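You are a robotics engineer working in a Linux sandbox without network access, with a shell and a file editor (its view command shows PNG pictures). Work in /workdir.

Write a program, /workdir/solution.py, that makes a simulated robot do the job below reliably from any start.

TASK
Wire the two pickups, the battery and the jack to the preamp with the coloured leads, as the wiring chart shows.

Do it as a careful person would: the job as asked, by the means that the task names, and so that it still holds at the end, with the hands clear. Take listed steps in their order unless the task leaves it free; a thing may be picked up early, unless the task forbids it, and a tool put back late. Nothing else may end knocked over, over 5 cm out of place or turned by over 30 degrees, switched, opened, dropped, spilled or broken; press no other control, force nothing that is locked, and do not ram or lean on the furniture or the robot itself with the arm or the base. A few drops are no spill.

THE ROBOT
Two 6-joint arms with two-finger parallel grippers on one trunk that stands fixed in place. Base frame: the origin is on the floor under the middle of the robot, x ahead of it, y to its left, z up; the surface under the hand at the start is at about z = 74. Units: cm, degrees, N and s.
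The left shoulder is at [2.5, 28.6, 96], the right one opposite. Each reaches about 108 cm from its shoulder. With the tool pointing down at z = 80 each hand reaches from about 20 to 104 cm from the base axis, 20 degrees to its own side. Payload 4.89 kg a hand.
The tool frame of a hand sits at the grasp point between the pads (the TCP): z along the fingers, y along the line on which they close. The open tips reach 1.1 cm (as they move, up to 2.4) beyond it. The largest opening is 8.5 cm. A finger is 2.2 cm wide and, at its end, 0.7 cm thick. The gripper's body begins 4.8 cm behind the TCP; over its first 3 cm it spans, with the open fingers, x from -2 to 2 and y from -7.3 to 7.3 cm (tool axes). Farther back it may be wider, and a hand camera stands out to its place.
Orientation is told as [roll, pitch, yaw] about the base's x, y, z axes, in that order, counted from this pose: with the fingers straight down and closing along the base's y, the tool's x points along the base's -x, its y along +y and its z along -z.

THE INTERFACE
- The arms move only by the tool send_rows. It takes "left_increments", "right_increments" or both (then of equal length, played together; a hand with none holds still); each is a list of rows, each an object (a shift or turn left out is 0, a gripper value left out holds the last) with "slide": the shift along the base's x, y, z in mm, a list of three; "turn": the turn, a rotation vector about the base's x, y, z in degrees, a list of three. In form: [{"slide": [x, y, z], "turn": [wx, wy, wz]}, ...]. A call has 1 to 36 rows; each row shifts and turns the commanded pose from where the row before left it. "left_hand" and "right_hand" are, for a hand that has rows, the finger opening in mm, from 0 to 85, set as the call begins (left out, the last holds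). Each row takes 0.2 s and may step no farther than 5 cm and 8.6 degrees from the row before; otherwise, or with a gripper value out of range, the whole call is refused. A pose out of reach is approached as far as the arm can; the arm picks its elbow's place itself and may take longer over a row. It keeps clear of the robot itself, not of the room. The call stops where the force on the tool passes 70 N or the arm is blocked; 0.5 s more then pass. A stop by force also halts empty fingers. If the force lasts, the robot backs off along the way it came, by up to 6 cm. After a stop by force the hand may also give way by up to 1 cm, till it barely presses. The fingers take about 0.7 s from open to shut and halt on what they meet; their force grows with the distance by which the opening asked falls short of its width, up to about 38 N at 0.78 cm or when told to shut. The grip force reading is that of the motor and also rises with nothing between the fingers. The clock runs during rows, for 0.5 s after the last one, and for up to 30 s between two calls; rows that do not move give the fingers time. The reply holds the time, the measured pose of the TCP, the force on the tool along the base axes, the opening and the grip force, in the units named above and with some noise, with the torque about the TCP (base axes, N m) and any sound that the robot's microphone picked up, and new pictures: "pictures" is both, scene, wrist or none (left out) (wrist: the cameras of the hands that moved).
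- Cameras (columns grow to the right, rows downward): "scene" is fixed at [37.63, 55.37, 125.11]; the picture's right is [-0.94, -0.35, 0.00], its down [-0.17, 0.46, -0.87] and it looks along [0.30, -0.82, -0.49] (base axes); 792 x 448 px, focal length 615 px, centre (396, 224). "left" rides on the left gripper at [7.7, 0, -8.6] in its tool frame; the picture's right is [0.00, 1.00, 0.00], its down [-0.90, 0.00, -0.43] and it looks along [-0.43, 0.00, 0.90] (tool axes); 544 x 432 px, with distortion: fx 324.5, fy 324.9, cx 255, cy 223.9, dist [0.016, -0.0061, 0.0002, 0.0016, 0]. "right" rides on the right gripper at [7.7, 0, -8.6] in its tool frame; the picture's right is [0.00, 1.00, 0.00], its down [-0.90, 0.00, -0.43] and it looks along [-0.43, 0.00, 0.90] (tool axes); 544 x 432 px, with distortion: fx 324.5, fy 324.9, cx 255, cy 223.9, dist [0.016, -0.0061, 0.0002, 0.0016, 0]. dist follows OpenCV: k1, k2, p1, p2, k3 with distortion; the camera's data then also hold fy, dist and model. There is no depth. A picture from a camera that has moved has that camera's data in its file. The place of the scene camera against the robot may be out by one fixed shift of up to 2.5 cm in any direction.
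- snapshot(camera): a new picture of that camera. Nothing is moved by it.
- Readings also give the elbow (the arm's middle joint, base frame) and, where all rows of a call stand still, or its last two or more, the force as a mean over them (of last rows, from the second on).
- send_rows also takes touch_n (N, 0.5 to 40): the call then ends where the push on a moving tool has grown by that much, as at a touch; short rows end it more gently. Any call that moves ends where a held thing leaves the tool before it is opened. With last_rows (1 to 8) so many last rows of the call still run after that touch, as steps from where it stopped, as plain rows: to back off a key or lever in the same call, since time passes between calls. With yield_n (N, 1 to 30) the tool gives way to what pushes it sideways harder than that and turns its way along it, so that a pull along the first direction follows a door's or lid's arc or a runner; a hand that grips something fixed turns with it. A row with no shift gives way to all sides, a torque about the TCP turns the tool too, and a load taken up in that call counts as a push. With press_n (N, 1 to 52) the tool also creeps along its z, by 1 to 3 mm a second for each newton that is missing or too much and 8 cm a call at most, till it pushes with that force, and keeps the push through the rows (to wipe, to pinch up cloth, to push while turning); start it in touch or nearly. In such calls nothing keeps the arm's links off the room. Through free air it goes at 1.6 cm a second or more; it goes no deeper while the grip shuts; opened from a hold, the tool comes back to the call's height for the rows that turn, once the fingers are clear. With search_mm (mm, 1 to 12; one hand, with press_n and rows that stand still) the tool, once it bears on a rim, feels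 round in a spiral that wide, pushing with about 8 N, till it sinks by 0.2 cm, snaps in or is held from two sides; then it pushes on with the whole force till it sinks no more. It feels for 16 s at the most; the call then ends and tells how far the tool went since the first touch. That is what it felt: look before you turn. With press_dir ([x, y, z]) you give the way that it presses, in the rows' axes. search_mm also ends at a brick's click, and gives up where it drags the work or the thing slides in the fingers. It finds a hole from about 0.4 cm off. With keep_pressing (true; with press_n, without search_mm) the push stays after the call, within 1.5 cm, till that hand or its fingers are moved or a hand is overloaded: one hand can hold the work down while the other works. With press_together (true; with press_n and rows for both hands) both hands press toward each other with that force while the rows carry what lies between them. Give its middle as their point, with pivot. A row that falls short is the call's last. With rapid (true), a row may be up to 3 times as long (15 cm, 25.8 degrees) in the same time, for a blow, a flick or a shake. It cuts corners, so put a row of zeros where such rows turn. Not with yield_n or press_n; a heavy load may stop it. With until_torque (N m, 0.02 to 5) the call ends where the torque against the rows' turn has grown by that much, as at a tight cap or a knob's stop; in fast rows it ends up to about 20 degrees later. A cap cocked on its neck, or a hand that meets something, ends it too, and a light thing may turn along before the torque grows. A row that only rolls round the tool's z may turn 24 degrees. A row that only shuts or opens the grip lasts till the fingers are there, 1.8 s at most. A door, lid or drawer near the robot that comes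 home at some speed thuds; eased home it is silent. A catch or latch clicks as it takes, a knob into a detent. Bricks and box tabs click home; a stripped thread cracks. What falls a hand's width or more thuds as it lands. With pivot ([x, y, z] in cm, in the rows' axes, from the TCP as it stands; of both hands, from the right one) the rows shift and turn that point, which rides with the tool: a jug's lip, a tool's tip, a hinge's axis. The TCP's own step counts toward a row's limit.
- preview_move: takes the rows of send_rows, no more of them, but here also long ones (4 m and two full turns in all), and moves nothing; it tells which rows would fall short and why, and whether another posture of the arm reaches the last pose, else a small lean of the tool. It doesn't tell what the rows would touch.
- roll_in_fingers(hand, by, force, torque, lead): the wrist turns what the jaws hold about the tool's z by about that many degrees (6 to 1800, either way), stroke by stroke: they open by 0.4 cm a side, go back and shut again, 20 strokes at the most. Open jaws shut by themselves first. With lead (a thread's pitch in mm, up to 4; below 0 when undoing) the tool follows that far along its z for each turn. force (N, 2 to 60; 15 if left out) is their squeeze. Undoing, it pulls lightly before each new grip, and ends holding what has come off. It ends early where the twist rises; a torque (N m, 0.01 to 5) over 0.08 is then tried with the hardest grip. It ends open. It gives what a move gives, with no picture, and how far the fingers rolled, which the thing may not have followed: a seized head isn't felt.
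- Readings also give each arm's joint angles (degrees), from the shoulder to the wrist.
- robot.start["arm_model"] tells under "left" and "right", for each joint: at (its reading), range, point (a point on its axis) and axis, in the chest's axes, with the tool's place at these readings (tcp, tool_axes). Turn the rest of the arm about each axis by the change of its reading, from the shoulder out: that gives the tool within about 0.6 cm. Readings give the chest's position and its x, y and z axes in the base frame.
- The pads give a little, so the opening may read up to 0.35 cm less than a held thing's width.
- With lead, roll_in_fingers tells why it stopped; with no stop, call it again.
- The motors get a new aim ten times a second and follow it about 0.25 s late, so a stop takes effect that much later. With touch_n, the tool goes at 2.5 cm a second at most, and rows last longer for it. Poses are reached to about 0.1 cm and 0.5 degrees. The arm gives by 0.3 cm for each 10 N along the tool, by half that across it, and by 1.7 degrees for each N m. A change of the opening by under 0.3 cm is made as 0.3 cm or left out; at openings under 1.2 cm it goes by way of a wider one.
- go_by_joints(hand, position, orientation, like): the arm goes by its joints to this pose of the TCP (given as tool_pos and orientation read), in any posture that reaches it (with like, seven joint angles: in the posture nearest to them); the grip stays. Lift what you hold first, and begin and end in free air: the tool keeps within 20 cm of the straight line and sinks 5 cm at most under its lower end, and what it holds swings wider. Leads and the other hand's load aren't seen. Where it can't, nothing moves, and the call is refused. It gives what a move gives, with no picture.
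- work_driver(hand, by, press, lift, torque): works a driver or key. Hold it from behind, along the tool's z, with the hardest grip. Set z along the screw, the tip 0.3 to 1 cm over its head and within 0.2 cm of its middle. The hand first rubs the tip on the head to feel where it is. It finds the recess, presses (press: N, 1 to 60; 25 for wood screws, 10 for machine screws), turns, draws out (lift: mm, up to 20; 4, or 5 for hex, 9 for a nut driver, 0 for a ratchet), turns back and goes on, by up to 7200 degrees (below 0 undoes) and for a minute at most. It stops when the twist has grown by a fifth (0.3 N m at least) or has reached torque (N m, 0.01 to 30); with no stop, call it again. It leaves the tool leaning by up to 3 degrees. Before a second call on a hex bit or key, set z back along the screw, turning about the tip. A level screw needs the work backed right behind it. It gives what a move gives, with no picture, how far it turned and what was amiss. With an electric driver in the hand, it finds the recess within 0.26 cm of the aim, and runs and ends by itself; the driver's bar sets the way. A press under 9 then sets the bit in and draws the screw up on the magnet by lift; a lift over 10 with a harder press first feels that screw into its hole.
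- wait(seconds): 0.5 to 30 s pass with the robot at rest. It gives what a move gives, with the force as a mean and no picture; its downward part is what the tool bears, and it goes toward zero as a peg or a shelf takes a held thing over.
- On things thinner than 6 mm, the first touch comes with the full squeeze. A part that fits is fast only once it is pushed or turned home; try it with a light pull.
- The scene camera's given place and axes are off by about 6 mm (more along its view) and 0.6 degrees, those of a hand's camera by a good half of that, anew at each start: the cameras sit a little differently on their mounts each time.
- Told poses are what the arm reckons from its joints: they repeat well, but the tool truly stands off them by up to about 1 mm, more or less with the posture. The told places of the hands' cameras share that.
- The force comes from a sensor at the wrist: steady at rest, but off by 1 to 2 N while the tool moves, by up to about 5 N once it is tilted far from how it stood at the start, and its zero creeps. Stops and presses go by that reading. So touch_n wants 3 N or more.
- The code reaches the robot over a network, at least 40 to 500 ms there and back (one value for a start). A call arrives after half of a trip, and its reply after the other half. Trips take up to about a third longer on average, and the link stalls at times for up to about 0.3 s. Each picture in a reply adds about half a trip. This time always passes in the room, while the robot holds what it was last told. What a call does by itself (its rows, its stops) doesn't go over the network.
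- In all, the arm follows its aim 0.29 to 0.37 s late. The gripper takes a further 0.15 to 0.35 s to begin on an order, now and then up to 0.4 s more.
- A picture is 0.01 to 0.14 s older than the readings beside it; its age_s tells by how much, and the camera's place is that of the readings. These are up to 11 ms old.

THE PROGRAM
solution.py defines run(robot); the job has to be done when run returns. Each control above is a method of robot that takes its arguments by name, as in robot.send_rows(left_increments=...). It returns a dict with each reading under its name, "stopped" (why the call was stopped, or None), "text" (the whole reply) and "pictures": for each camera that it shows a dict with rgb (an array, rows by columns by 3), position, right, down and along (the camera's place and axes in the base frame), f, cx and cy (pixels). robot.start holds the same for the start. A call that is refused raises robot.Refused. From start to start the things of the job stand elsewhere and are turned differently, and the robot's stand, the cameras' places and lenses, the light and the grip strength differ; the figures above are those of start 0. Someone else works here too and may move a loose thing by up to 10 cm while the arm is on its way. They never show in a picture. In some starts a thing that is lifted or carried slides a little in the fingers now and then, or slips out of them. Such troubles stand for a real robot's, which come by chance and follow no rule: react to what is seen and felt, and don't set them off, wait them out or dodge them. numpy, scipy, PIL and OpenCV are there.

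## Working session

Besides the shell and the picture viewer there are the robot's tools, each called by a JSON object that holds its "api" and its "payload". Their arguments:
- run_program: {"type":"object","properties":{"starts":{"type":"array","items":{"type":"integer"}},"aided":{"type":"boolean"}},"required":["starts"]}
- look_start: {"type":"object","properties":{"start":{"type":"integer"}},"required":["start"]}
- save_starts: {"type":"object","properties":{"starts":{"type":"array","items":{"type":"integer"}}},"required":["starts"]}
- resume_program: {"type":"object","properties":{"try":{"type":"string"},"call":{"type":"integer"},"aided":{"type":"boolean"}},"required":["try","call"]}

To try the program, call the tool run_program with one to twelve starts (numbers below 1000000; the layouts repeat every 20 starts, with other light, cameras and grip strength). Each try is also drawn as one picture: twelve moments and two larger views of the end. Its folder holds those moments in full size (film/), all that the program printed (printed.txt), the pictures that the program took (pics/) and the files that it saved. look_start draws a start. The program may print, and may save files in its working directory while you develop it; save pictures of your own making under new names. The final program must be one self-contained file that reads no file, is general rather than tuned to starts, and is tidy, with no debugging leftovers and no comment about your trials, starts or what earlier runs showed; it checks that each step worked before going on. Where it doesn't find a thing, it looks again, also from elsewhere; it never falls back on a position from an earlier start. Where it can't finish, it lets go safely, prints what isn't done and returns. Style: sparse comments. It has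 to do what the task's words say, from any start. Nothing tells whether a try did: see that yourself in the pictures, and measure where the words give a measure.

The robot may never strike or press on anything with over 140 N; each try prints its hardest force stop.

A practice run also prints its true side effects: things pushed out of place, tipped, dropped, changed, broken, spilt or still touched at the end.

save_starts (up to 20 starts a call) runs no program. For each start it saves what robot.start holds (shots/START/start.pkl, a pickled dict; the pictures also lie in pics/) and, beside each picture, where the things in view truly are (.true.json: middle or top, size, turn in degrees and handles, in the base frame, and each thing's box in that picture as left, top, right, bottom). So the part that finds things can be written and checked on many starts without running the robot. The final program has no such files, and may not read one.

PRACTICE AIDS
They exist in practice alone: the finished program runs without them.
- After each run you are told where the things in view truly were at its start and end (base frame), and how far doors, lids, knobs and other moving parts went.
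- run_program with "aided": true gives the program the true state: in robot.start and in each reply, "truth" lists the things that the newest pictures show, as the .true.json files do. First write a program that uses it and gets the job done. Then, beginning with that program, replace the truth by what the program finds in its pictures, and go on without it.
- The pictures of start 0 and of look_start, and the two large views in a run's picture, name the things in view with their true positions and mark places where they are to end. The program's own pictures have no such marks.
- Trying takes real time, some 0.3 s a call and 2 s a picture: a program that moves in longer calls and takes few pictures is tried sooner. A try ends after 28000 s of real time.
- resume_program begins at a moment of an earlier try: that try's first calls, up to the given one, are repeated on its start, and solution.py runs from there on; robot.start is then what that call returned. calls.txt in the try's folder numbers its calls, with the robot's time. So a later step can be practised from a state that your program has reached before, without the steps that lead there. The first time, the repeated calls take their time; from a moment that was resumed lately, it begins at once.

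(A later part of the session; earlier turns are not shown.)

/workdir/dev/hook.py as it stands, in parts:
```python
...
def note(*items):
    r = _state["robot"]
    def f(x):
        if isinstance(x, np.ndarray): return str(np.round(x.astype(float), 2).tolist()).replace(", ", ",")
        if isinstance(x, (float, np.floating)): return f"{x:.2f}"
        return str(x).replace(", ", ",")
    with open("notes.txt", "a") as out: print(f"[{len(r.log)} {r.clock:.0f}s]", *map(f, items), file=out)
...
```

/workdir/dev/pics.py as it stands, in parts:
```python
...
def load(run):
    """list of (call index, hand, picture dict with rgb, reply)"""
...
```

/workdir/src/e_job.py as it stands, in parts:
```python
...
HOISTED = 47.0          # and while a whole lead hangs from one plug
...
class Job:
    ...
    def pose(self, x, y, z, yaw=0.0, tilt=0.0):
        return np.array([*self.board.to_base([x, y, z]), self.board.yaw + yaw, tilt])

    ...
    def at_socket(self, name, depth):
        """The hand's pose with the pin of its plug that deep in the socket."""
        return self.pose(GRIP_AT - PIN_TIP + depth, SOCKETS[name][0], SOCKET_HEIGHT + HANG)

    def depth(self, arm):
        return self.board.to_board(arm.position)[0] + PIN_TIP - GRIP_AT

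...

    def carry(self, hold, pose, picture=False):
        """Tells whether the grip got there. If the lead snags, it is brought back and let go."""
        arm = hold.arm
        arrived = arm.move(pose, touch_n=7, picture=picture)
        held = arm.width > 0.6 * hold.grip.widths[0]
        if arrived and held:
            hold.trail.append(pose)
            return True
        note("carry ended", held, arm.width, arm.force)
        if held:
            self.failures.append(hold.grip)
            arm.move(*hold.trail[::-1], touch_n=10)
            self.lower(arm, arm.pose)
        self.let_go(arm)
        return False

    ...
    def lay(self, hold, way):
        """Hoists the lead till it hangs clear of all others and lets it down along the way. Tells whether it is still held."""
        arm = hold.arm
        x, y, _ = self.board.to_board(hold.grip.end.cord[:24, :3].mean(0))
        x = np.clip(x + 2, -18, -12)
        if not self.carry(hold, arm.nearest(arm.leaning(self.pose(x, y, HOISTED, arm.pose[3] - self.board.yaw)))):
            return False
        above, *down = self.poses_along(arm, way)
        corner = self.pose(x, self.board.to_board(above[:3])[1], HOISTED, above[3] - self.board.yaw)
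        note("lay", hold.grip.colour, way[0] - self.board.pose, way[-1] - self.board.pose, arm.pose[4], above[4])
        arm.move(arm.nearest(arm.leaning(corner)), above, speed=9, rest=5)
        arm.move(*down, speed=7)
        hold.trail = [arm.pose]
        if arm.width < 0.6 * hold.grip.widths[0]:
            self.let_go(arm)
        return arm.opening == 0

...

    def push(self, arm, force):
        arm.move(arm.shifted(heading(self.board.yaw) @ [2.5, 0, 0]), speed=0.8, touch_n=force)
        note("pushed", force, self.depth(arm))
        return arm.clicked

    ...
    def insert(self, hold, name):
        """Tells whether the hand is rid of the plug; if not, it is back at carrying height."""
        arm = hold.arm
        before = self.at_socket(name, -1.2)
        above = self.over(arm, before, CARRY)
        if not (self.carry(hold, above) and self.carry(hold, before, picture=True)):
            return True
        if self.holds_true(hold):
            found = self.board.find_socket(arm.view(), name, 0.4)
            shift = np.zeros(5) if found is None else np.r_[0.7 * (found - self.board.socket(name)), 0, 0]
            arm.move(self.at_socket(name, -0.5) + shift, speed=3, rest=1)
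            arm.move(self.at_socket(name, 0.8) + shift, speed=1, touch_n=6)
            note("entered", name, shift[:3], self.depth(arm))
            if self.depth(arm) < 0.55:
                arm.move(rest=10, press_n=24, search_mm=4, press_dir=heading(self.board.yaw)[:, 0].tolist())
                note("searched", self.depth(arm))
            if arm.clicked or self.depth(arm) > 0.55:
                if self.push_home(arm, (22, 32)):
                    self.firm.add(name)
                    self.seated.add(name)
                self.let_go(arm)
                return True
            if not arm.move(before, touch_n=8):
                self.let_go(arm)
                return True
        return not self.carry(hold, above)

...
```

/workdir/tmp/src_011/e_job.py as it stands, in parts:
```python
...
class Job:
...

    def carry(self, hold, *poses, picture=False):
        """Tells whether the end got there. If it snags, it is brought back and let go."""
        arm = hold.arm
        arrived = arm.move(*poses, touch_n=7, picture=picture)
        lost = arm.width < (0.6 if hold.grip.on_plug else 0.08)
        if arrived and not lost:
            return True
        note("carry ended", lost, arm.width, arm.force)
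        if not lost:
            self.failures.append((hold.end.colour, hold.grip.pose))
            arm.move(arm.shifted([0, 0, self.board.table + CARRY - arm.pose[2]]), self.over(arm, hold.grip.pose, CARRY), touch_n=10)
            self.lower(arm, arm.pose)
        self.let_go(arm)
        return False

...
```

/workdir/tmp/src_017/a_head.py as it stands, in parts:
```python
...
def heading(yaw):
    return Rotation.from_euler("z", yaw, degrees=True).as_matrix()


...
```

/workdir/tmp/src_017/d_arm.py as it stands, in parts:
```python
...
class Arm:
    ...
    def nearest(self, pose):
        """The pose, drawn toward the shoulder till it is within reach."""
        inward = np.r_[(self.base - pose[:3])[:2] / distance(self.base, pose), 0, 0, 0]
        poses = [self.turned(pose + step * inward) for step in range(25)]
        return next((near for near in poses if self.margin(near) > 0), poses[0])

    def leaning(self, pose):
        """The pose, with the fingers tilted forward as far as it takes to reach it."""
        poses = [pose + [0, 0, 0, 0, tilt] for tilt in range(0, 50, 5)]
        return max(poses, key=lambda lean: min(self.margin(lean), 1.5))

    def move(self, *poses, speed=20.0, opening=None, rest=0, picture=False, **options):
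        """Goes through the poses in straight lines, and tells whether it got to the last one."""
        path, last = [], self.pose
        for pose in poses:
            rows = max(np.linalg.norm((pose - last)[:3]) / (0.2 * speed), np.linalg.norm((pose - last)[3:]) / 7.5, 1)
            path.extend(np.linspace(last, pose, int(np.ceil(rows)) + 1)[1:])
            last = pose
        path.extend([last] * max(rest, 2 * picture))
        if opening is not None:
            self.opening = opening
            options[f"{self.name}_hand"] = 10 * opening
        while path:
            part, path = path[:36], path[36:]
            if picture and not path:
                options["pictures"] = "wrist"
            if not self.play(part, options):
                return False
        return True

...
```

{"api": "run_program", "payload": {"starts": [80,82,83,84,85,86,88,91], "aided": true}}

```text
start 80: the program ran to its end; ended at 926 s after 255 calls; force stops 0; side effects: none; picture: runs/020_start80/film.png
truly, at the start (base frame, cm): green lead middle [58.4, -33.1, 74.2]; green plug middle [66.9, -25.9, 74.5], turned -62.0 degrees; green plug middle [69.2, -30.1, 74.5], turned -62.0 degrees; red lead middle [55.3, -16.5, 74.2]; red plug middle [66.3, -14.5, 74.5], turned -92.0 degrees; red plug middle [66.1, -19.3, 74.5], turned -92.0 degrees; yellow lead middle [48.0, 4.0, 74.2]; yellow plug middle [59.1, 5.9, 74.5], turned -93.0 degrees; yellow plug middle [58.8, 1.1, 74.5], turned -93.0 degrees; blue lead middle [60.7, 4.9, 74.2]; blue plug middle [71.7, 6.8, 74.5], turned -93.0 degrees; blue plug middle [71.5, 2.0, 74.5], turned -93.0 degrees; knurled ring nut middle [62.4, 23.5, 75.8], turned 90.0 degrees; knurled ring nut middle [66.8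, 23.5, 75.8], turned 90.0 degrees; brass washer middle [62.4, 29.1, 75.7], turned 90.0 degrees; knurled ring nut middle [71.2, 23.5, 75.8], turned 90.0 degrees
truly, at the end (base frame, cm): green lead middle [64.8, -0.1, 75.5]; green plug middle [75.4, 3.5, 77.3], turned -90.0 degrees; green plug middle [75.4, -4.9, 77.3], turned -90.0 degrees; red lead middle [65.9, 2.2, 75.4]; red plug middle [75.4, 12.5, 77.3], turned -90.0 degrees; red plug middle [75.4, -8.3, 77.3], turned -90.0 degrees; yellow lead middle [65.8, -21.6, 75.7]; yellow plug middle [75.4, -11.7, 77.3], turned -90.0 degrees; yellow plug middle [75.4, -32.2, 77.3], turned -90.0 degrees; blue lead middle [64.8, -19.8, 75.3]; blue plug middle [75.3, -15.1, 77.3], turned -90.0 degrees; blue plug middle [75.4, -23.5, 77.3], turned -90.0 degrees; wiring chart middle [94.7, -6.6, 87.3], turned -91.0 degrees; knurled ring nut middle [66.8, 23.5, 75.8], turned 90.0 degrees; knurled ring nut middle [71.2, 23.5, 75.8], turned 90.0 degrees
All four leads are connected.
255 calls 96 pictures 11 scenes

start 82: the program ran to its end; ended at 933 s after 249 calls; force stops 0; side effects: none; picture: runs/020_start82/film.png
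truly, at the start (base frame, cm): green lead middle [57.2, -7.7, 74.2]; green plug middle [68.4, -7.0, 74.5], turned -99.0 degrees; green plug middle [67.7, -11.7, 74.5], turned -99.0 degrees; red lead middle [59.6, 5.9, 74.2]; red plug middle [70.2, 9.2, 74.5], turned -85.0 degrees; red plug middle [70.7, 4.4, 74.5], turned -85.0 degrees; yellow lead middle [50.7, 23.6, 74.3]; yellow plug middle [62.2, 25.3, 74.5], turned -95.0 degrees; yellow plug middle [61.0, 19.9, 74.5], turned -91.0 degrees; blue lead middle [60.2, 19.3, 74.2]; blue plug middle [71.1, 21.6, 74.5], turned -91.0 degrees; blue plug middle [71.2, 16.8, 74.5], turned -90.0 degrees; knurled ring nut middle [62.4, 43.5, 75.8], turned 90.0 degrees; knurled ring nut middle [66.8, 43.5, 75.8], turned 90.0 degrees; brass washer middle [62.4, 49.1, 75.7], turned 90.0 degrees; brass washer middle [66.8, 49.1, 75.7], turned 90.0 degrees
truly, at the end (base frame, cm): green lead middle [64.7, 19.8, 75.5]; green plug middle [75.3, 23.5, 77.3], turned -90.0 degrees; green plug middle [75.4, 15.1, 77.3], turned -90.0 degrees; red lead middle [65.9, 22.2, 75.4]; red plug middle [75.4, 32.5, 77.3], turned -90.0 degrees; red plug middle [75.3, 11.7, 77.3], turned -90.0 degrees; yellow lead middle [65.8, -1.7, 75.7]; yellow plug middle [75.4, 8.3, 77.3], turned -90.0 degrees; yellow plug middle [75.4, -12.2, 77.3], turned -90.0 degrees; blue lead middle [64.9, -0.2, 75.3]; blue plug middle [75.4, 4.9, 77.3], turned -90.0 degrees; blue plug middle [75.4, -3.5, 77.3], turned -90.0 degrees; brass base plate middle [58.3, -56.5, 76.6], turned -90.0 degrees; wiring chart middle [94.4, 9.9, 87.3], turned -87.0 degrees; alnico bar middle [65.8, -56.5, 75.8], turned -90.0 degrees; knurled ring nut middle [62.4, 43.5, 75.8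], turned 90.0 degrees
All four leads are connected.
249 calls 96 pictures 11 scenes

start 83: the program ran to its end; ended at 807 s after 244 calls; force stops 0; side effects: none; picture: runs/020_start83/film.png
truly, at the start (base frame, cm): green lead middle [58.9, -13.8, 74.2]; green plug middle [69.6, -10.6, 74.5], turned -86.0 degrees; green plug middle [70.0, -15.4, 74.5], turned -86.0 degrees; red lead middle [63.5, 2.7, 74.2]; red plug middle [74.5, 0.6, 74.5], turned -113.0 degrees; red plug middle [72.6, -3.8, 74.5], turned -113.0 degrees; yellow lead middle [57.1, 20.5, 74.2]; yellow plug middle [68.3, 20.5, 74.5], turned -102.0 degrees; yellow plug middle [67.3, 15.8, 74.5], turned -102.0 degrees; blue lead middle [57.8, 10.6, 74.2]; blue plug middle [69.0, 10.9, 74.5], turned -100.0 degrees; blue plug middle [68.1, 6.2, 74.5], turned -103.0 degrees; knurled ring nut middle [67.4, 38.5, 75.8], turned 90.0 degrees; knurled ring nut middle [71.8, 38.5, 75.8], turned 90.0 degrees; brass washer middle [67.4, 44.1, 75.7], turned 90.0 degrees; brass washer middle [71.8, 44.1, 75.7], turned 90.0 degrees
truly, at the end (base frame, cm): green lead middle [69.8, 14.9, 75.5]; green plug middle [80.4, 18.5, 77.3], turned -90.0 degrees; green plug middle [80.4, 10.1, 77.3], turned -90.0 degrees; red lead middle [70.9, 17.2, 75.4]; red plug middle [80.4, 27.5, 77.3], turned -90.0 degrees; red plug middle [80.4, 6.7, 77.3], turned -90.0 degrees; yellow lead middle [70.9, -7.0, 75.4]; yellow plug middle [80.4, 3.3, 77.3], turned -91.0 degrees; yellow plug middle [80.4, -17.2, 77.3], turned -90.0 degrees; blue lead middle [69.8, -5.0, 75.5]; blue plug middle [80.4, -0.1, 77.3], turned -90.0 degrees; blue plug middle [80.4, -8.5, 77.3], turned -90.0 degrees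; wiring chart middle [99.6, 7.3, 87.3], turned -91.0 degrees; brass base plate middle [63.3, -61.5, 76.6], turned -90.0 degrees; knurled ring nut middle [67.4, 38.5, 75.8], turned 90.0 degrees; knurled ring nut middle [71.8, 38.5, 75.8], turned 90.0 degrees
All four leads are connected.
244 calls 88 pictures 10 scenes

start 84: the program ran to its end; ended at 853 s after 261 calls; force stops 0; side effects: none; picture: runs/020_start84/film.png
truly, at the start (base frame, cm): green lead middle [58.6, -9.3, 74.2]; green plug middle [69.8, -10.1, 74.5], turned -106.0 degrees; green plug middle [68.5, -14.7, 74.5], turned -106.0 degrees; red lead middle [60.8, 1.9, 74.2]; red plug middle [71.8, 3.9, 74.5], turned -92.0 degrees; red plug middle [71.6, -0.9, 74.5], turned -92.0 degrees; yellow lead middle [64.3, 19.7, 74.2]; yellow plug middle [75.2, 22.2, 74.5], turned -89.0 degrees; yellow plug middle [75.3, 17.4, 74.5], turned -89.0 degrees; blue lead middle [60.3, 10.8, 74.2]; blue plug middle [71.2, 13.4, 74.5], turned -89.0 degrees; blue plug middle [71.3, 8.6, 74.5], turned -89.0 degrees; knurled ring nut middle [67.4, 38.5, 75.8], turned 90.0 degrees; brass washer middle [67.4, 44.1, 75.7], turned 90.0 degrees; knurled ring nut middle [71.8, 38.5, 75.8], turned 90.0 degrees; brass washer middle [71.8, 44.1, 75.7], turned 90.0 degrees
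truly, at the end (base frame, cm): green lead middle [69.8, 14.9, 75.5]; green plug middle [80.4, 18.5, 77.3], turned -90.0 degrees; green plug middle [80.4, 10.1, 77.3], turned -90.0 degrees; red lead middle [70.9, 17.1, 75.5]; red plug middle [80.4, 27.5, 77.3], turned -90.0 degrees; red plug middle [80.4, 6.7, 77.3], turned -90.0 degrees; yellow lead middle [70.9, -6.7, 75.4]; yellow plug middle [80.4, 3.3, 77.3], turned -90.0 degrees; yellow plug middle [80.4, -17.2, 77.3], turned -90.0 degrees; blue lead middle [69.8, -3.7, 75.4]; blue plug middle [80.4, -0.1, 77.3], turned -90.0 degrees; blue plug middle [80.4, -8.5, 77.2], turned -90.0 degrees; brass base plate middle [63.3, -61.5, 76.6], turned -90.0 degrees; wiring chart middle [100.1, 3.0, 87.3], turned -90.0 degrees; knurled ring nut middle [67.4, 38.5, 75.8], turned 90.0 degrees; alnico bar middle [70.8, -61.5, 75.8], turned -90.0 degrees
All four leads are connected.
261 calls 97 pictures 11 scenes

start 85: the program ran to its end; ended at 834 s after 254 calls; force stops 0; side effects: none; picture: runs/020_start85/film.png
truly, at the start (base frame, cm): green lead middle [62.8, -31.2, 74.2]; green plug middle [71.5, -24.2, 74.5], turned -64.0 degrees; green plug middle [73.7, -28.5, 74.5], turned -64.0 degrees; red lead middle [61.1, -16.2, 74.2]; red plug middle [71.2, -11.4, 74.5], turned -77.0 degrees; red plug middle [72.3, -16.1, 74.5], turned -77.0 degrees; yellow lead middle [59.6, 14.5, 74.2]; yellow plug middle [70.7, 14.0, 74.5], turned -105.0 degrees; yellow plug middle [69.5, 9.3, 74.5], turned -105.0 degrees; blue lead middle [63.9, 5.5, 74.2]; blue plug middle [74.4, 1.7, 74.5], turned -122.0 degrees; blue plug middle [71.9, -2.4, 74.5], turned -122.0 degrees; knurled ring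 nut middle [67.4, 28.5, 75.8], turned 90.0 degrees; knurled ring nut middle [71.8, 28.5, 75.8], turned 90.0 degrees; brass washer middle [67.4, 34.1, 75.7], turned 90.0 degrees; brass washer middle [71.8, 34.1, 75.7], turned 90.0 degrees
truly, at the end (base frame, cm): green lead middle [69.8, 4.7, 75.5]; green plug middle [80.4, 8.5, 77.3], turned -90.0 degrees; green plug middle [80.4, 0.1, 77.3], turned -91.0 degrees; red lead middle [70.8, 7.2, 75.5]; red plug middle [80.3, 17.5, 77.3], turned -90.0 degrees; red plug middle [80.4, -3.3, 77.3], turned -90.0 degrees; yellow lead middle [70.9, -17.0, 75.4]; yellow plug middle [80.4, -6.7, 77.3], turned -90.0 degrees; yellow plug middle [80.4, -27.2, 77.3], turned -90.0 degrees; blue lead middle [69.8, -14.9, 75.5]; blue plug middle [80.4, -10.1, 77.3], turned -90.0 degrees; blue plug middle [80.4, -18.5, 77.3], turned -90.0 degrees; wiring chart middle [99.5, -4.6, 87.3], turned -92.0 degrees; brass base plate middle [63.3, -71.5, 76.6], turned -90.0 degrees; knurled ring nut middle [71.8, 28.5, 75.8], turned 90.0 degrees; knurled ring nut middle [76.2, 28.5, 75.8], turned 90.0 degrees
All four leads are connected.
254 calls 94 pictures 10 scenes

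start 86: the program ran to its end; ended at 797 s after 235 calls; force stops 0; side effects: none; picture: runs/020_start86/film.png
truly, at the start (base frame, cm): green lead middle [55.0, -19.4, 74.2]; green plug middle [64.6, -13.6, 74.5], turned -71.0 degrees; green plug middle [66.1, -18.2, 74.5], turned -71.0 degrees; red lead middle [59.7, -0.8, 74.2]; red plug middle [71.7, -2.2, 74.5], turned -105.0 degrees; red plug middle [68.5, -5.3, 74.5], turned -94.0 degrees; yellow lead middle [57.2, 18.1, 74.2]; yellow plug middle [68.2, 16.7, 74.5], turned -110.0 degrees; yellow plug middle [66.6, 12.2, 74.5], turned -110.0 degrees; blue lead middle [60.1, 4.0, 74.4]; blue plug middle [70.4, 7.9, 74.5], turned -80.0 degrees; blue plug middle [71.3, 3.8, 74.5], turned -85.0 degrees; knurled ring nut middle [62.4, 33.5, 75.8], turned 90.0 degrees; knurled ring nut middle [66.8, 33.5, 75.8], turned 90.0 degrees; brass washer middle [62.4, 39.1, 75.7], turned 90.0 degrees; brass washer middle [66.8, 39.1, 75.7], turned 90.0 degrees
truly, at the end (base frame, cm): green lead middle [64.7, 9.7, 75.5]; green plug middle [75.4, 13.5, 77.3], turned -90.0 degrees; green plug middle [75.4, 5.1, 77.3], turned -90.0 degrees; red lead middle [65.9, 12.3, 75.4]; red plug middle [75.4, 22.5, 77.3], turned -90.0 degrees; red plug middle [75.4, 1.7, 77.3], turned -90.0 degrees; yellow lead middle [65.9, -12.0, 75.3]; yellow plug middle [75.4, -1.7, 77.3], turned -90.0 degrees; yellow plug middle [75.4, -22.2, 77.3], turned -90.0 degrees; blue lead middle [64.7, -9.1, 75.6]; blue plug middle [75.4, -5.1, 77.3], turned -90.0 degrees; blue plug middle [75.3, -13.5, 77.3], turned -90.0 degrees; brass base plate middle [58.3, -66.5, 76.6], turned -90.0 degrees; wiring chart middle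 [94.8, -0.2, 87.3], turned -89.0 degrees; alnico bar middle [65.8, -66.5, 75.8], turned -90.0 degrees; knurled ring nut middle [62.4, 33.5, 75.8], turned 90.0 degrees
All four leads are connected.
235 calls 90 pictures 10 scenes

start 88: the program ran to its end; ended at 855 s after 258 calls; force stops 0; side effects: none; picture: runs/020_start88/film.png
truly, at the start (base frame, cm): green lead middle [60.5, -12.3, 74.2]; green plug middle [71.7, -12.6, 74.5], turned -104.0 degrees; green plug middle [70.6, -17.3, 74.5], turned -104.0 degrees; red lead middle [61.1, 0.3, 74.4]; red plug middle [72.1, -1.6, 74.5], turned -108.0 degrees; red plug middle [70.7, -5.1, 74.5], turned -108.0 degrees; yellow lead middle [60.7, 19.8, 74.2]; yellow plug middle [71.3, 16.4, 74.5], turned -120.0 degrees; yellow plug middle [68.9, 12.3, 74.5], turned -120.0 degrees; blue lead middle [64.1, 5.1, 74.2]; blue plug middle [74.9, 7.6, 74.5], turned -88.0 degrees; blue plug middle [75.1, 2.9, 74.5], turned -94.0 degrees; knurled ring nut middle [67.4, 33.5, 75.8], turned 90.0 degrees; knurled ring nut middle [71.8, 33.5, 75.8], turned 90.0 degrees; brass washer middle [67.4, 39.1, 75.7], turned 90.0 degrees; knurled ring nut middle [76.2, 33.5, 75.8], turned 90.0 degrees
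truly, at the end (base frame, cm): green lead middle [69.8, 9.9, 75.5]; green plug middle [80.4, 13.5, 77.3], turned -90.0 degrees; red lead middle [70.9, 12.3, 75.4]; red plug middle [80.4, 22.5, 77.3], turned -90.0 degrees; yellow lead middle [71.0, -12.2, 75.4]; blue lead middle [69.7, -9.1, 75.7]; wiring chart middle [99.0, 0.0, 87.3], turned -91.0 degrees; brass base plate middle [63.3, -66.5, 76.6], turned -90.0 degrees; knurled ring nut middle [71.8, 33.5, 75.8], turned 90.0 degrees; knurled ring nut middle [76.2, 33.5, 75.8], turned 90.0 degrees
All four leads are connected.
258 calls 96 pictures 11 scenes

start 91: the program ran to its end; ended at 849 s after 239 calls; force stops 0; side effects: none; picture: runs/020_start91/film.png
truly, at the start (base frame, cm): green lead middle [56.4, -18.6, 74.2]; green plug middle [67.5, -19.4, 74.5], turned -107.0 degrees; green plug middle [66.2, -24.0, 74.5], turned -107.0 degrees; red lead middle [53.3, -4.7, 74.2]; red plug middle [63.7, -4.8, 74.5], turned -103.0 degrees; red plug middle [64.0, -9.9, 74.5], turned -112.0 degrees; yellow lead middle [57.1, 18.8, 74.2]; yellow plug middle [68.2, 17.2, 74.5], turned -111.0 degrees; yellow plug middle [66.5, 12.7, 74.5], turned -111.0 degrees; blue lead middle [55.9, 3.3, 74.2]; blue plug middle [66.6, 7.3, 74.5], turned -80.0 degrees; blue plug middle [66.8, 2.7, 74.5], turned -83.0 degrees; knurled ring nut middle [66.8, 28.5, 75.8], turned 90.0 degrees; knurled ring nut middle [62.4, 28.5, 75.8], turned 90.0 degrees; knurled ring nut middle [71.2, 28.5, 75.8], turned 90.0 degrees; brass washer middle [66.8, 34.1, 75.7], turned 90.0 degrees
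truly, at the end (base frame, cm): green lead middle [64.7, 4.8, 75.5]; green plug middle [75.3, 8.5, 77.3], turned -90.0 degrees; green plug middle [75.4, 0.1, 77.3], turned -90.0 degrees; red lead middle [65.9, 7.0, 75.4]; red plug middle [75.4, 17.5, 77.3], turned -90.0 degrees; red plug middle [75.4, -3.3, 77.3], turned -90.0 degrees; yellow lead middle [65.9, -16.8, 75.4]; yellow plug middle [75.4, -6.7, 77.3], turned -90.0 degrees; yellow plug middle [75.4, -27.2, 77.3], turned -90.0 degrees; blue lead middle [64.7, -14.1, 75.6]; blue plug middle [75.4, -10.1, 77.3], turned -90.0 degrees; blue plug middle [75.4, -18.5, 77.3], turned -90.0 degrees; wiring chart middle [93.7, -2.9, 87.3], turned -91.0 degrees; brass base plate middle [58.3, -71.5, 76.6], turned -90.0 degrees; alnico bar middle [65.8, -71.5, 75.8], turned -90.0 degrees; knurled ring nut middle [62.4, 28.5, 75.8], turned 90.0 degrees
All four leads are connected.
239 calls 90 pictures 10 scenes
```

```bash
cd /workdir && cp -r src tmp/src_020
cat > dev/odd.sh <<'EOF'
#!/bin/bash
# non-routine lines of the notes
for d in "$@"; do echo "== $d"; grep -E "aside|carry ended|not refound|searched|regripped|Traceback|pop|thud|out of reach|blocked|left the tool|slip" $d/notes.txt | cut -c1-170; done
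EOF
chmod +x dev/odd.sh; dev/odd.sh runs/020_*; grep -h "in hand" runs/020_*/notes.txt | awk '{a=$5+$6; b=$6-$5; n++; if (a>ma) ma=a; if (a<mi) mi=a; if (b>mb) mb=b; if (b<mj) mj=b} END {print n, mi, ma, mj, mb}'; grep -h "pushed" runs/020_*/notes.txt | awk '{print $4}' | sort | uniq -c
```

```text
== runs/020_start80
[28 96s] aside yellow [-17.18,21.8,0.0,0.0]
[97 385s] searched 1.33
[137 523s] searched 1.08
[156 594s] searched 1.31
[222 837s] searched 1.41
== runs/020_start82
[28 99s] aside yellow [-15.75,3.0,0.0,0.0]
[98 396s] searched 1.54
[136 534s] searched 1.38
== runs/020_start83
[97 345s] searched 0.97
[120 425s] searched 0.99
[139 479s] searched 1.00
[166 573s] searched 1.62
[225 762s] searched 1.14
== runs/020_start84
[50 175s] aside yellow [-14.33,16.43,0.0,0.0]
[101 361s] searched 1.70
[139 480s] searched 1.19
[158 537s] searched 1.56
[200 671s] searched 1.21
[244 811s] searched 1.23
== runs/020_start85
[73 275s]    * left hand out of reach,approached as far as the arm can: row 5 (row 5: joint 3 at its end (1 is at the shoulder); short by 0.3 cm and 4.0 degrees)
[80 297s] searched 1.58
[119 425s]    * right hand out of reach,approached as far as the arm can: row 10 (row 10: joint 3 at its end (1 is at the shoulder); short by 0.0 cm and 0.0 degrees) stop
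[119 425s] searched 1.28
[120 427s]    * right hand out of reach,approached as far as the arm can: row 5 (row 5: joint 3 at its end (1 is at the shoulder); short by 0.3 cm and 0.0 degrees)
[121 429s]    * right hand out of reach,approached as far as the arm can: row 4 (row 4: joint 3 at its end (1 is at the shoulder); short by 0.3 cm and 0.0 degrees)
[124 434s]    * right hand out of reach,approached as far as the arm can: row 2 (row 2: joint 3 at its end (1 is at the shoulder); short by 2.7 cm and 0.0 degrees)
[126 437s]    * right hand out of reach,approached as far as the arm can: row 1 (row 1: joint 3 at its end (1 is at the shoulder); short by 1.9 cm and 1.0 degrees)
[132 452s] regripped 0.72
[153 512s] searched 1.19
[220 741s] searched 1.05
== runs/020_start86
[80 308s] searched 1.61
[111 406s]    * left hand out of reach,approached as far as the arm can: row 5 (row 5: joint 3 at its end (1 is at the shoulder); short by 0.5 cm and 7.0 degrees)
[219 757s] searched 1.29
== runs/020_start88
[80 304s] searched 1.61
[97 354s] searched 1.42
[120 434s] searched 1.37
[139 492s] searched 1.76
[179 622s] aside yellow [-12.0,-1.46,0.0,0.0]
[201 680s] searched 1.90
[224 760s] searched 1.67
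[243 818s] searched 1.74
== runs/020_start91
[119 454s] searched 1.32
[137 511s] searched 1.40
[163 607s] searched 1.25
[205 749s] searched 1.72
[224 810s] searched 1.58
146 -0.72 0.18 -0.09 0.18
     51 22
     21 32
```

View /workdir/runs/020_start88/film.png

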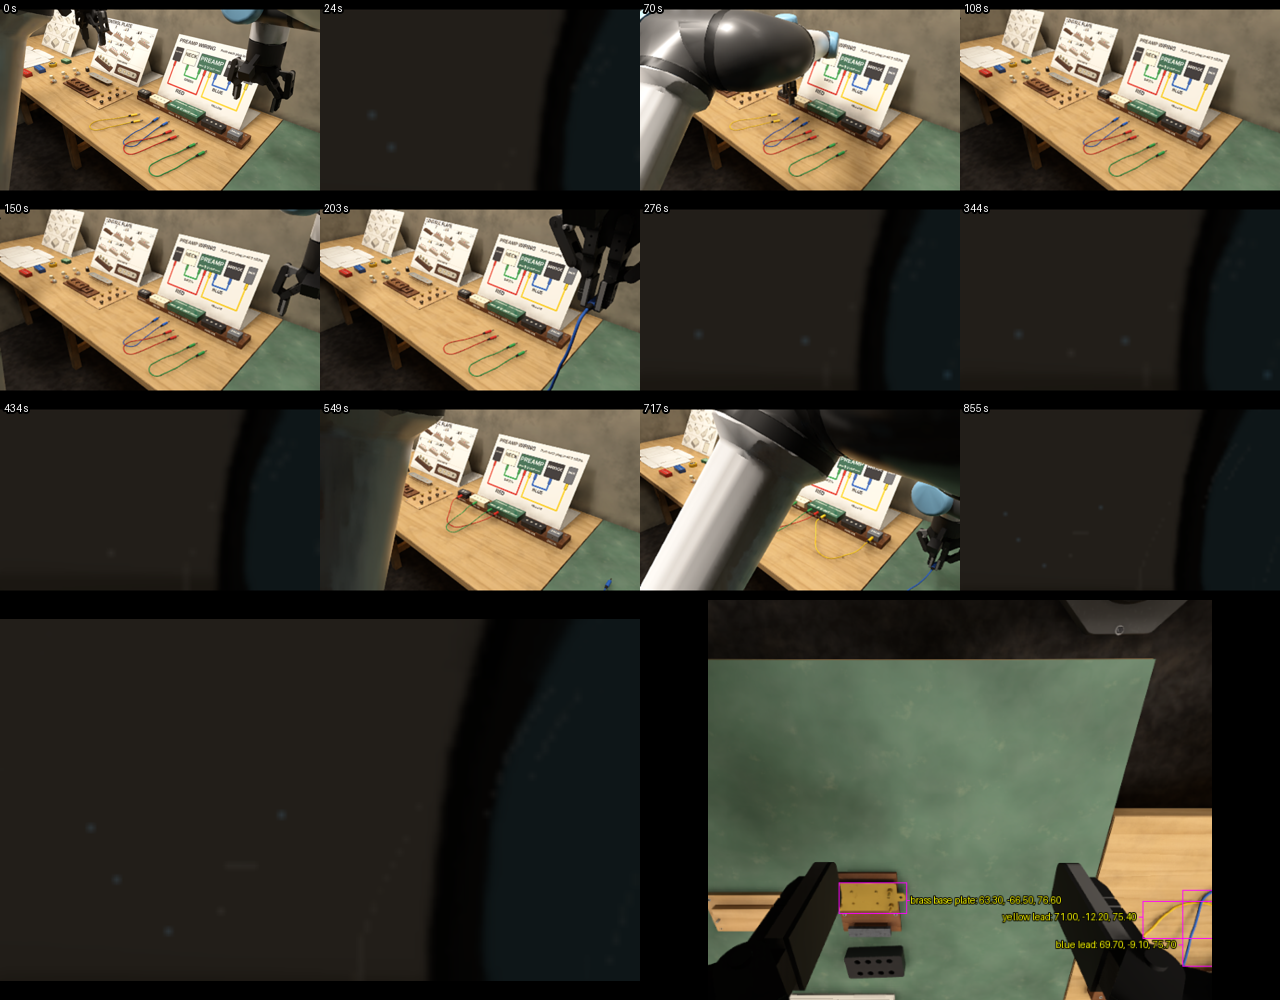

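```bash
cd /workdir && awk -F'[][ ]' '$2>=108 && $2<=138' runs/020_start85/notes.txt | cut -c1-200; cat > dev/calls.py <<'EOF'
"""dev/calls.py RUN first last"""
import pickle, sys, numpy as np
L=pickle.load(open(sys.argv[1]+'/log.pkl','rb'))
for i in range(int(sys.argv[2])-1,int(sys.argv[3])):
    n,k,r=L[i]
    if n!='send_rows': print(i+1,n); continue
    h='left' if 'left_increments' in k else 'right'
    rows=k[h+'_increments']; s=np.sum([x['slide'] for x in rows],0)/10
    o={a:b for a,b in k.items() if 'incre' not in a and a!='press_dir'}
    print(i+1,h[0],len(rows),s.round(1),o,'->',np.round(r[h+'_tool_pos'],1),np.round(r[h+'_orientation']),'F',np.round(r[h+'_ft_force']),'w',r[h+'_gripper_width'],'J',np.round(r[h+'_joint angles'])[[0,1,3,4,5,6]] if len(sys.argv)>4 else '',(r['stopped'] or '')[:25])
EOF
python3 dev/calls.py runs/020_start85 115 127 j; python3 dev/calls.py runs/020_start85 72 74 j;  python3 dev/calls.py runs/020_start86 110 112 j; python3 -c "
import pickle
s=pickle.load(open('shots/5/start.pkl','rb'));print(s['arm_model']['right'])"
```

```text
[108 377s] lowered -0.02
[109 379s] gripped 0.99
[110 383s] in hand -0.03 -0.03 0.00
[111 399s] lay green [-18.5,-13.45,0.0,100.0] [-4.16,13.51,0.0,0.0] -0.00 0.00
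[116 417s] in hand -0.03 0.00 0.00
[118 420s] entered neck pickup [0.0,0.0,-0.05] 0.10
[119 425s]    * right hand out of reach,approached as far as the arm can: row 10 (row 10: joint 3 at its end (1 is at the shoulder); short by 0.0 cm and 0.0 degrees) stopped in row 10 (right hand): it
[119 425s] searched 1.28
[120 427s]    * right hand out of reach,approached as far as the arm can: row 5 (row 5: joint 3 at its end (1 is at the shoulder); short by 0.3 cm and 0.0 degrees)
[120 427s] pushed 22 1.30
[121 429s]    * right hand out of reach,approached as far as the arm can: row 4 (row 4: joint 3 at its end (1 is at the shoulder); short by 0.3 cm and 0.0 degrees)
[121 429s] pushed 32 1.36
[124 434s]    * right hand out of reach,approached as far as the arm can: row 2 (row 2: joint 3 at its end (1 is at the shoulder); short by 2.7 cm and 0.0 degrees)
[126 437s]    * right hand out of reach,approached as far as the arm can: row 1 (row 1: joint 3 at its end (1 is at the shoulder); short by 1.9 cm and 1.0 degrees)
[129 446s] socket neck pickup True 0.33
[132 452s] regripped 0.72
[133 454s]    * heard: snap
[133 454s] pushed 22 -0.91
115 r 1 [-0. -0. -0.] {'touch_n': 7} -> [77.4  8.6 83.5] [-0. -0. -0.] F [-0.  0.  0.] w 0.99 J [ 27.  63.  38. 101.  90.  27.] 
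116 r 4 [-0.  -0.  -4.3] {'touch_n': 7, 'pictures': 'wrist'} -> [77.4  8.6 79.2] [-0. -0. -0.] F [0. 0. 0.] w 0.99 J [ 27.  65.  40. 105.  90.  27.] 
117 r 3 [ 0.7 -0.  -0.1] {} -> [78.1  8.5 79.2] [-0. -0. -0.] F [-0.  0.  0.] w 0.99 J [ 26.  67.  37. 104.  90.  26.] 
118 r 7 [ 1.3 -0.  -0. ] {'touch_n': 6} -> [78.7  8.5 79.2] [ 0.  0. -0.] F [-0.  0.  0.] w 0.99 J [ 26.  67.  36. 103.  90.  26.] stopped in row 6 (right h
119 r 10 [0. 0. 0.] {'press_n': 24, 'search_mm': 4} -> [79.8  8.5 79.3] [-0.  7. -0.] F [-2. -1.  1.] w 0.96 J [25. 81.  6. 81. 88. 25.] stopped in row 10 (right 
120 r 16 [ 2.5 -0.   0. ] {'touch_n': 22} -> [79.9  8.5 79.3] [-0.  7. -0.] F [-17.  -3.   2.] w 0.96 J [25. 83.  1. 78. 87. 25.] 
121 r 16 [ 2.5 -0.   0. ] {'touch_n': 32} -> [79.9  8.5 79.3] [0. 8. 0.] F [-25.  -2.   4.] w 0.99 J [25. 83.  3. 79. 86. 24.] 
122 r 3 [0. 0. 0.] {} -> [79.9  8.5 79.3] [ 0.  7. -0.] F [-22.  -0.   3.] w 0.96 J [25. 83.  2. 78. 87. 25.] 
123 r 4 [0. 0. 0.] {'right_hand': 18.0} -> [80.   8.5 79.3] [ 0.  7. -0.] F [-0. -0. -0.] w 1.84 J [25. 83.  3. 79. 87. 25.] 
124 r 2 [0.  0.  5.2] {'touch_n': 6} -> [80.5  8.2 81.8] [ 0.  6. -0.] F [-0.  0. -0.] w 1.84 J [25. 82.  1. 78. 87. 25.] 
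125 r 4 [0. 0. 0.] {'right_hand': 40} -> [80.4  8.2 81.8] [-0.  6. -0.] F [ 0.  0. -0.] w 4.03 J [25. 82.  2. 78. 88. 25.] 
126 r 1 [-0.5  0.3  2.7] {'touch_n': 12} -> [80.1  8.2 82.7] [-0.  6. -0.] F [ 0.  0. -0.] w 4.03 J [25. 79.  6. 79. 88. 25.] 
127 r 10 [-19.5   0.9  25.3] {'right_hand': 85.0, 'pictures': 'wrist'} -> [ 60.6   9.1 108. ] [ 0.  0. -0.] F [ 0. -0.  0.] w 8.48 J [33. 35. 53. 88. 90. 33.] 
72 l 10 [-7.3 -2.3 37.5] {'touch_n': 7} -> [ 63.5 -13.8 121. ] [  0. -25.  13.] F [-0. -0. -2.] w 0.99 J [ 40.  39.  35.  89. 110.  50.] 
73 l 20 [-1.2  8.6 -3. ] {} -> [ 63.4 -10.7 121. ] [ -0. -16.  43.] F [-1.  0. -1.] w 0.99 J [ 38.  53.   2.  58. 106.  80.] 
74 l 36 [  3.7  25.8 -32.7] {} -> [67.2 15.1 88.2] [-0. -0. 22.] F [-0.  0.  0.] w 0.96 J [ 12.  31.  90. 121.  90.  34.] 
110 l 10 [-5.6 -3.2 37.5] {'touch_n': 7} -> [ 58.4 -17.  121. ] [  0. -25.  18.] F [ 1. -0. -1.] w 0.97 J [ 45.  40.  31.  82. 112.  62.] 
111 l 19 [-1.2  7.7 -3. ] {} -> [ 58.3 -14.3 120.9] [ -0. -17.  46.] F [ 0. -0. -1.] w 0.97 J [ 42.  53.   3.  57. 107.  88.] 
112 l 36 [  3.6  25.3 -32.6] {} -> [61.8 11.  88.2] [ 0.  0. 22.] F [ 0. -0. -0.] w 0.97 J [ 17.  28.  95. 123.  90.  39.] 
{'at': [1.73, 14.49, 0.0, 86.2, 100.71, 90.0, 1.74], 'range': [[-170.0, 170.0], [-95.0, 112.0], [0.0, 0.0], [2.0, 164.0], [-66.0, 273.0], [-170.0, 170.0], [-175.0, 175.0]], 'point': [[6.0, -42.0, 0.0], [5.58, -28.21, 0.0], [5.58, -28.21, 0.0], [16.61, -40.98, 41.15], [55.11, -39.81, 33.88], [54.73, -27.12, 33.88], [64.73, -26.82, 23.88]], 'axis': [[0.0, 0.0, 1.0], [-0.0302, 0.9995, 0.0], [0.0, 0.0, 0.0], [-0.0302, 0.9995, 0.0], [0.0302, -0.9995, 0.0], [-0.9995, -0.0302, -0.0004], [0.0004, 0.0, -1.0]], 'slides': [False, False, False, False, False, False, False], 'tcp': [64.73, -26.82, 9.68], 'tool_axes': [[-1.0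, 0.0002, -0.0004], [0.0002, 1.0, 0.0], [0.0004, 0.0, -1.0]]}
```

```bash
cd /workdir && python3 - <<'EOF'
import pickle,glob,numpy as np
for run in sorted(glob.glob('runs/020_*'))[:6]:
    L=pickle.load(open(run+'/log.pkl','rb'));B=pickle.load(open(run+'/scenes.pkl','rb'))[-1]['board']
    for i,(n,k,r) in enumerate(L):
        if k.get('search_mm'):
            h='left' if 'left_increments' in k else 'right'
            p=L[i-1][2]
            print(run[-2:],i+1,h[0],'d0 %.2f'%(p[h+'_tool_pos'][0]-B[0]+3),'F0',np.round(p[h+'_ft_force']),'d1 %.2f'%(r[h+'_tool_pos'][0]-B[0]+3),'dyz',np.round(np.subtract(r[h+'_tool_pos'],p[h+'_tool_pos'])[1:],2),'ori',np.round(r[h+'_orientation']),'F',np.round(r[h+'_ft_force']),'snap' if 'snap' in r['text'] else '', round(r['clock']-p['clock'],1))
L=pickle.load(open('runs/020_start85/log.pkl','rb'));print(L[117][2]['stopped']);print(L[118][2]['text'][:900])
EOF
```

```text
80 97 r d0 0.51 F0 [ 2.  0. -1.] d1 1.40 dyz [0.06 0.1 ] ori [-2.  8. -1.] F [-1. -1. -0.]  4.9
80 137 r d0 0.50 F0 [ 0. -1. -0.] d1 1.12 dyz [0.02 0.09] ori [-1.  3. -0.] F [-2. -1. -1.]  3.5
80 156 r d0 0.52 F0 [ 3.  1. -2.] d1 1.32 dyz [0.04 0.09] ori [-2.  8.  0.] F [-2. -0. -1.]  13.1
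80 222 r d0 0.21 F0 [-0. -2.  2.] d1 1.40 dyz [-0.06  0.13] ori [1. 9. 1.] F [-1. -2.  0.]  5.2
82 98 l d0 0.18 F0 [-1.  1.  0.] d1 1.54 dyz [0.01 0.12] ori [ 0.  3. -0.] F [-1.  1. -0.] snap 4.3
82 136 l d0 0.00 F0 [-0.  1. -1.] d1 1.38 dyz [-0.04  0.19] ori [0. 5. 0.] F [-2.  1. -1.] snap 5.5
83 97 l d0 0.37 F0 [ 0. -1. -0.] d1 0.97 dyz [-0.02  0.09] ori [0. 2. 0.] F [-0. -0.  1.]  3.1
83 120 l d0 0.19 F0 [-0. -0. -0.] d1 1.02 dyz [-0.12  0.08] ori [0. 1. 0.] F [-1. -1. -0.]  6.5
83 139 l d0 0.38 F0 [ 2. -0. -1.] d1 1.01 dyz [-0.02  0.12] ori [0. 3. 0.] F [-0. -0. -1.]  3.2
83 166 r d0 0.23 F0 [-2. -2. -1.] d1 1.56 dyz [-0.02  0.03] ori [-0.  3.  0.] F [-2. -0. -0.] snap 5.0
83 225 r d0 0.52 F0 [ 0.  0. -0.] d1 1.12 dyz [0.02 0.08] ori [-2.  3.  1.] F [-2.  0. -0.]  9.0
84 101 l d0 -0.05 F0 [-1. -1.  0.] d1 1.58 dyz [-0.04 -0.13] ori [-0.  6.  0.] F [-2.  0.  0.] snap 6.0
84 139 l d0 0.43 F0 [ 1. -1.  0.] d1 1.12 dyz [0.  0.1] ori [0. 4. 0.] F [-2. -1. -0.]  3.6
84 158 l d0 0.12 F0 [ 0. -0.  0.] d1 1.53 dyz [-0.01  0.15] ori [ 0.  3. -0.] F [-2.  0.  0.] snap 5.3
84 200 r d0 0.56 F0 [ 3. -1. -1.] d1 1.32 dyz [0.02 0.17] ori [-1.  8. -0.] F [-1.  0.  0.]  6.1
84 244 r d0 0.60 F0 [ 0. -1.  0.] d1 1.30 dyz [0.   0.08] ori [-1.  4. -0.] F [-2. -1.  2.]  3.3
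85 80 l d0 0.58 F0 [1. 1. 0.] d1 1.65 dyz [0.01 0.13] ori [ 0.  6. -1.] F [-0.  1.  0.] snap 4.1
85 119 r d0 0.14 F0 [-0.  0.  0.] d1 1.32 dyz [-0.02  0.13] ori [-0.  7. -0.] F [-2. -1.  1.]  4.9
85 153 r d0 0.11 F0 [0. 0. 0.] d1 1.21 dyz [0.08 0.17] ori [-1.  6. -0.] F [-2.  0. -0.]  4.1
85 220 r d0 0.46 F0 [-1.  0. -3.] d1 1.01 dyz [-0.02  0.31] ori [-0.  2.  0.] F [-1.  0. -1.]  10.1
86 80 l d0 0.04 F0 [-0. -0. -2.] d1 1.56 dyz [-0.02  0.01] ori [-0.  5.  0.] F [-2. -0. -1.] snap 4.8
86 219 r d0 0.41 F0 [-1. -0. -1.] d1 1.32 dyz [0.03 0.1 ] ori [-0.  3.  0.] F [-2. -0. -1.]  3.8
stopped in row 6 (right hand): the force on the tool changed by as much as was asked; the commanded pose now lies on the row's line, as far along as the tool got
clock: 425.2
left_tool_pos: [38.1, 54.01, 104.06]
left_orientation: [-0.1, 0.0, -0.2]
left_ft_force: [-0.1, 0.4, 0.4]
left_mean force: [-0.08, 0.42, 0.39]
left_wrist_torque: [-0.08, 0.0, 0.0]
left_gripper_width: 8.51
left_grip_force: 0.0
left_joint angles: [-43.6, -23.7, 0.0, 123.5, 99.7, 90.0, -43.8]
left_elbow: [-5.9, 29.7, 134.91]
right_tool_pos: [79.85, 8.52, 79.34]
right_orientation: [-0.5, 7.0, -0.2]
right_ft_force: [-2.0, -0.7, 1.1]
right_mean force: [-13.25, -0.85, 2.01]
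right_wrist_torque: [0.05, -0.09, 0.02]
right_gripper_width: 0.96
right_grip_force: 28.2
right_joint angles: [25.1, 80.9, 0.0, 6.5, 80.9, 87.5, 25.1]
right_elbow: [43.69, -23.61, 102.69]
right hand out of reach, approached as far as the arm can: row 10 (row 10: joint 3 at its end (1 is at the shoulder); short by 0.0 cm and 0.0 degrees)
right joints allow a turn about the tool's z of: [150.0, -200.0]
the right too
```

```bash
cd /workdir
python3 - <<'EOF'
p='src/d_arm.py'; s=open(p).read()
s=s.replace('''    def move(self, *poses, speed=20.0''','''    def glide(self, *poses):
        """Straight ways through the poses, leaning or drawn in wherever they would be out of reach."""
        steps = [step for start, goal in zip((self.pose, *poses), poses)
                 for step in np.linspace(start, goal, 2 + int(np.abs(goal - start)[:4] @ [0.15, 0.15, 0.15, 0.05]))[1:]]
        nears = [self.nearest(self.leaning(step * [1, 1, 1, 1, 0])) for step in steps]
        return [np.r_[near[:3], step[3], near[4]] for step, near in zip(steps, nears)]

    def move(self, *poses, speed=20.0''')
open(p,'w').write(s)

p='src/e_job.py'; s=open(p).read()
s=s.replace('''    def carry(self, hold, pose, picture=False):''','''    def carry(self, hold, *poses, picture=False):''')
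s=s.replace('''        arrived = arm.move(pose, touch_n=7, picture=picture)''','''        arrived = arm.move(*poses, touch_n=7, picture=picture)''')
s=s.replace('''            hold.trail.append(pose)
''','''            hold.trail.append(poses[-1])
''')
s=s.replace('''        if not self.carry(hold, arm.nearest(arm.leaning(self.pose(x, y, HOISTED, arm.pose[3] - self.board.yaw)))):
            return False''','''        if not self.carry(hold, *arm.glide(self.pose(x, y, HOISTED, arm.pose[3] - self.board.yaw))):
            return False''')
s=s.replace("arm.move(arm.nearest(arm.leaning(corner)), above, speed=9, rest=5)","arm.move(*arm.glide(corner, above), speed=9, rest=5)")
s=s.replace('''            arm.move(self.at_socket(name, 0.8) + shift, speed=1, touch_n=6)
            note("entered", name, shift[:3], self.depth(arm))
            if self.depth(arm) < 0.55:
                arm.move(rest=10, press_n=24, search_mm=4, press_dir=heading(self.board.yaw)[:, 0].tolist())
                note("searched", self.depth(arm))
            if arm.clicked or self.depth(arm) > 0.55:
''','''            arm.move(self.at_socket(name, 0.9) + shift, speed=1, touch_n=14)
            note("entered", name, shift[:3], self.depth(arm), arm.force)
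            if not self.entered(arm):
                arm.move(rest=10, press_n=14, search_mm=4, press_dir=heading(self.board.yaw)[:, 0].tolist())
                note("searched", self.depth(arm), arm.pose[4])
            if self.entered(arm):
''')
s=s.replace('''    def push(self, arm, force):''','''    def entered(self, arm):
        return arm.clicked or self.depth(arm) > 0.55

    def push(self, arm, force):''')
open(p,'w').write(s)
EOF
./build.sh
```

```text
1239 solution.py
```

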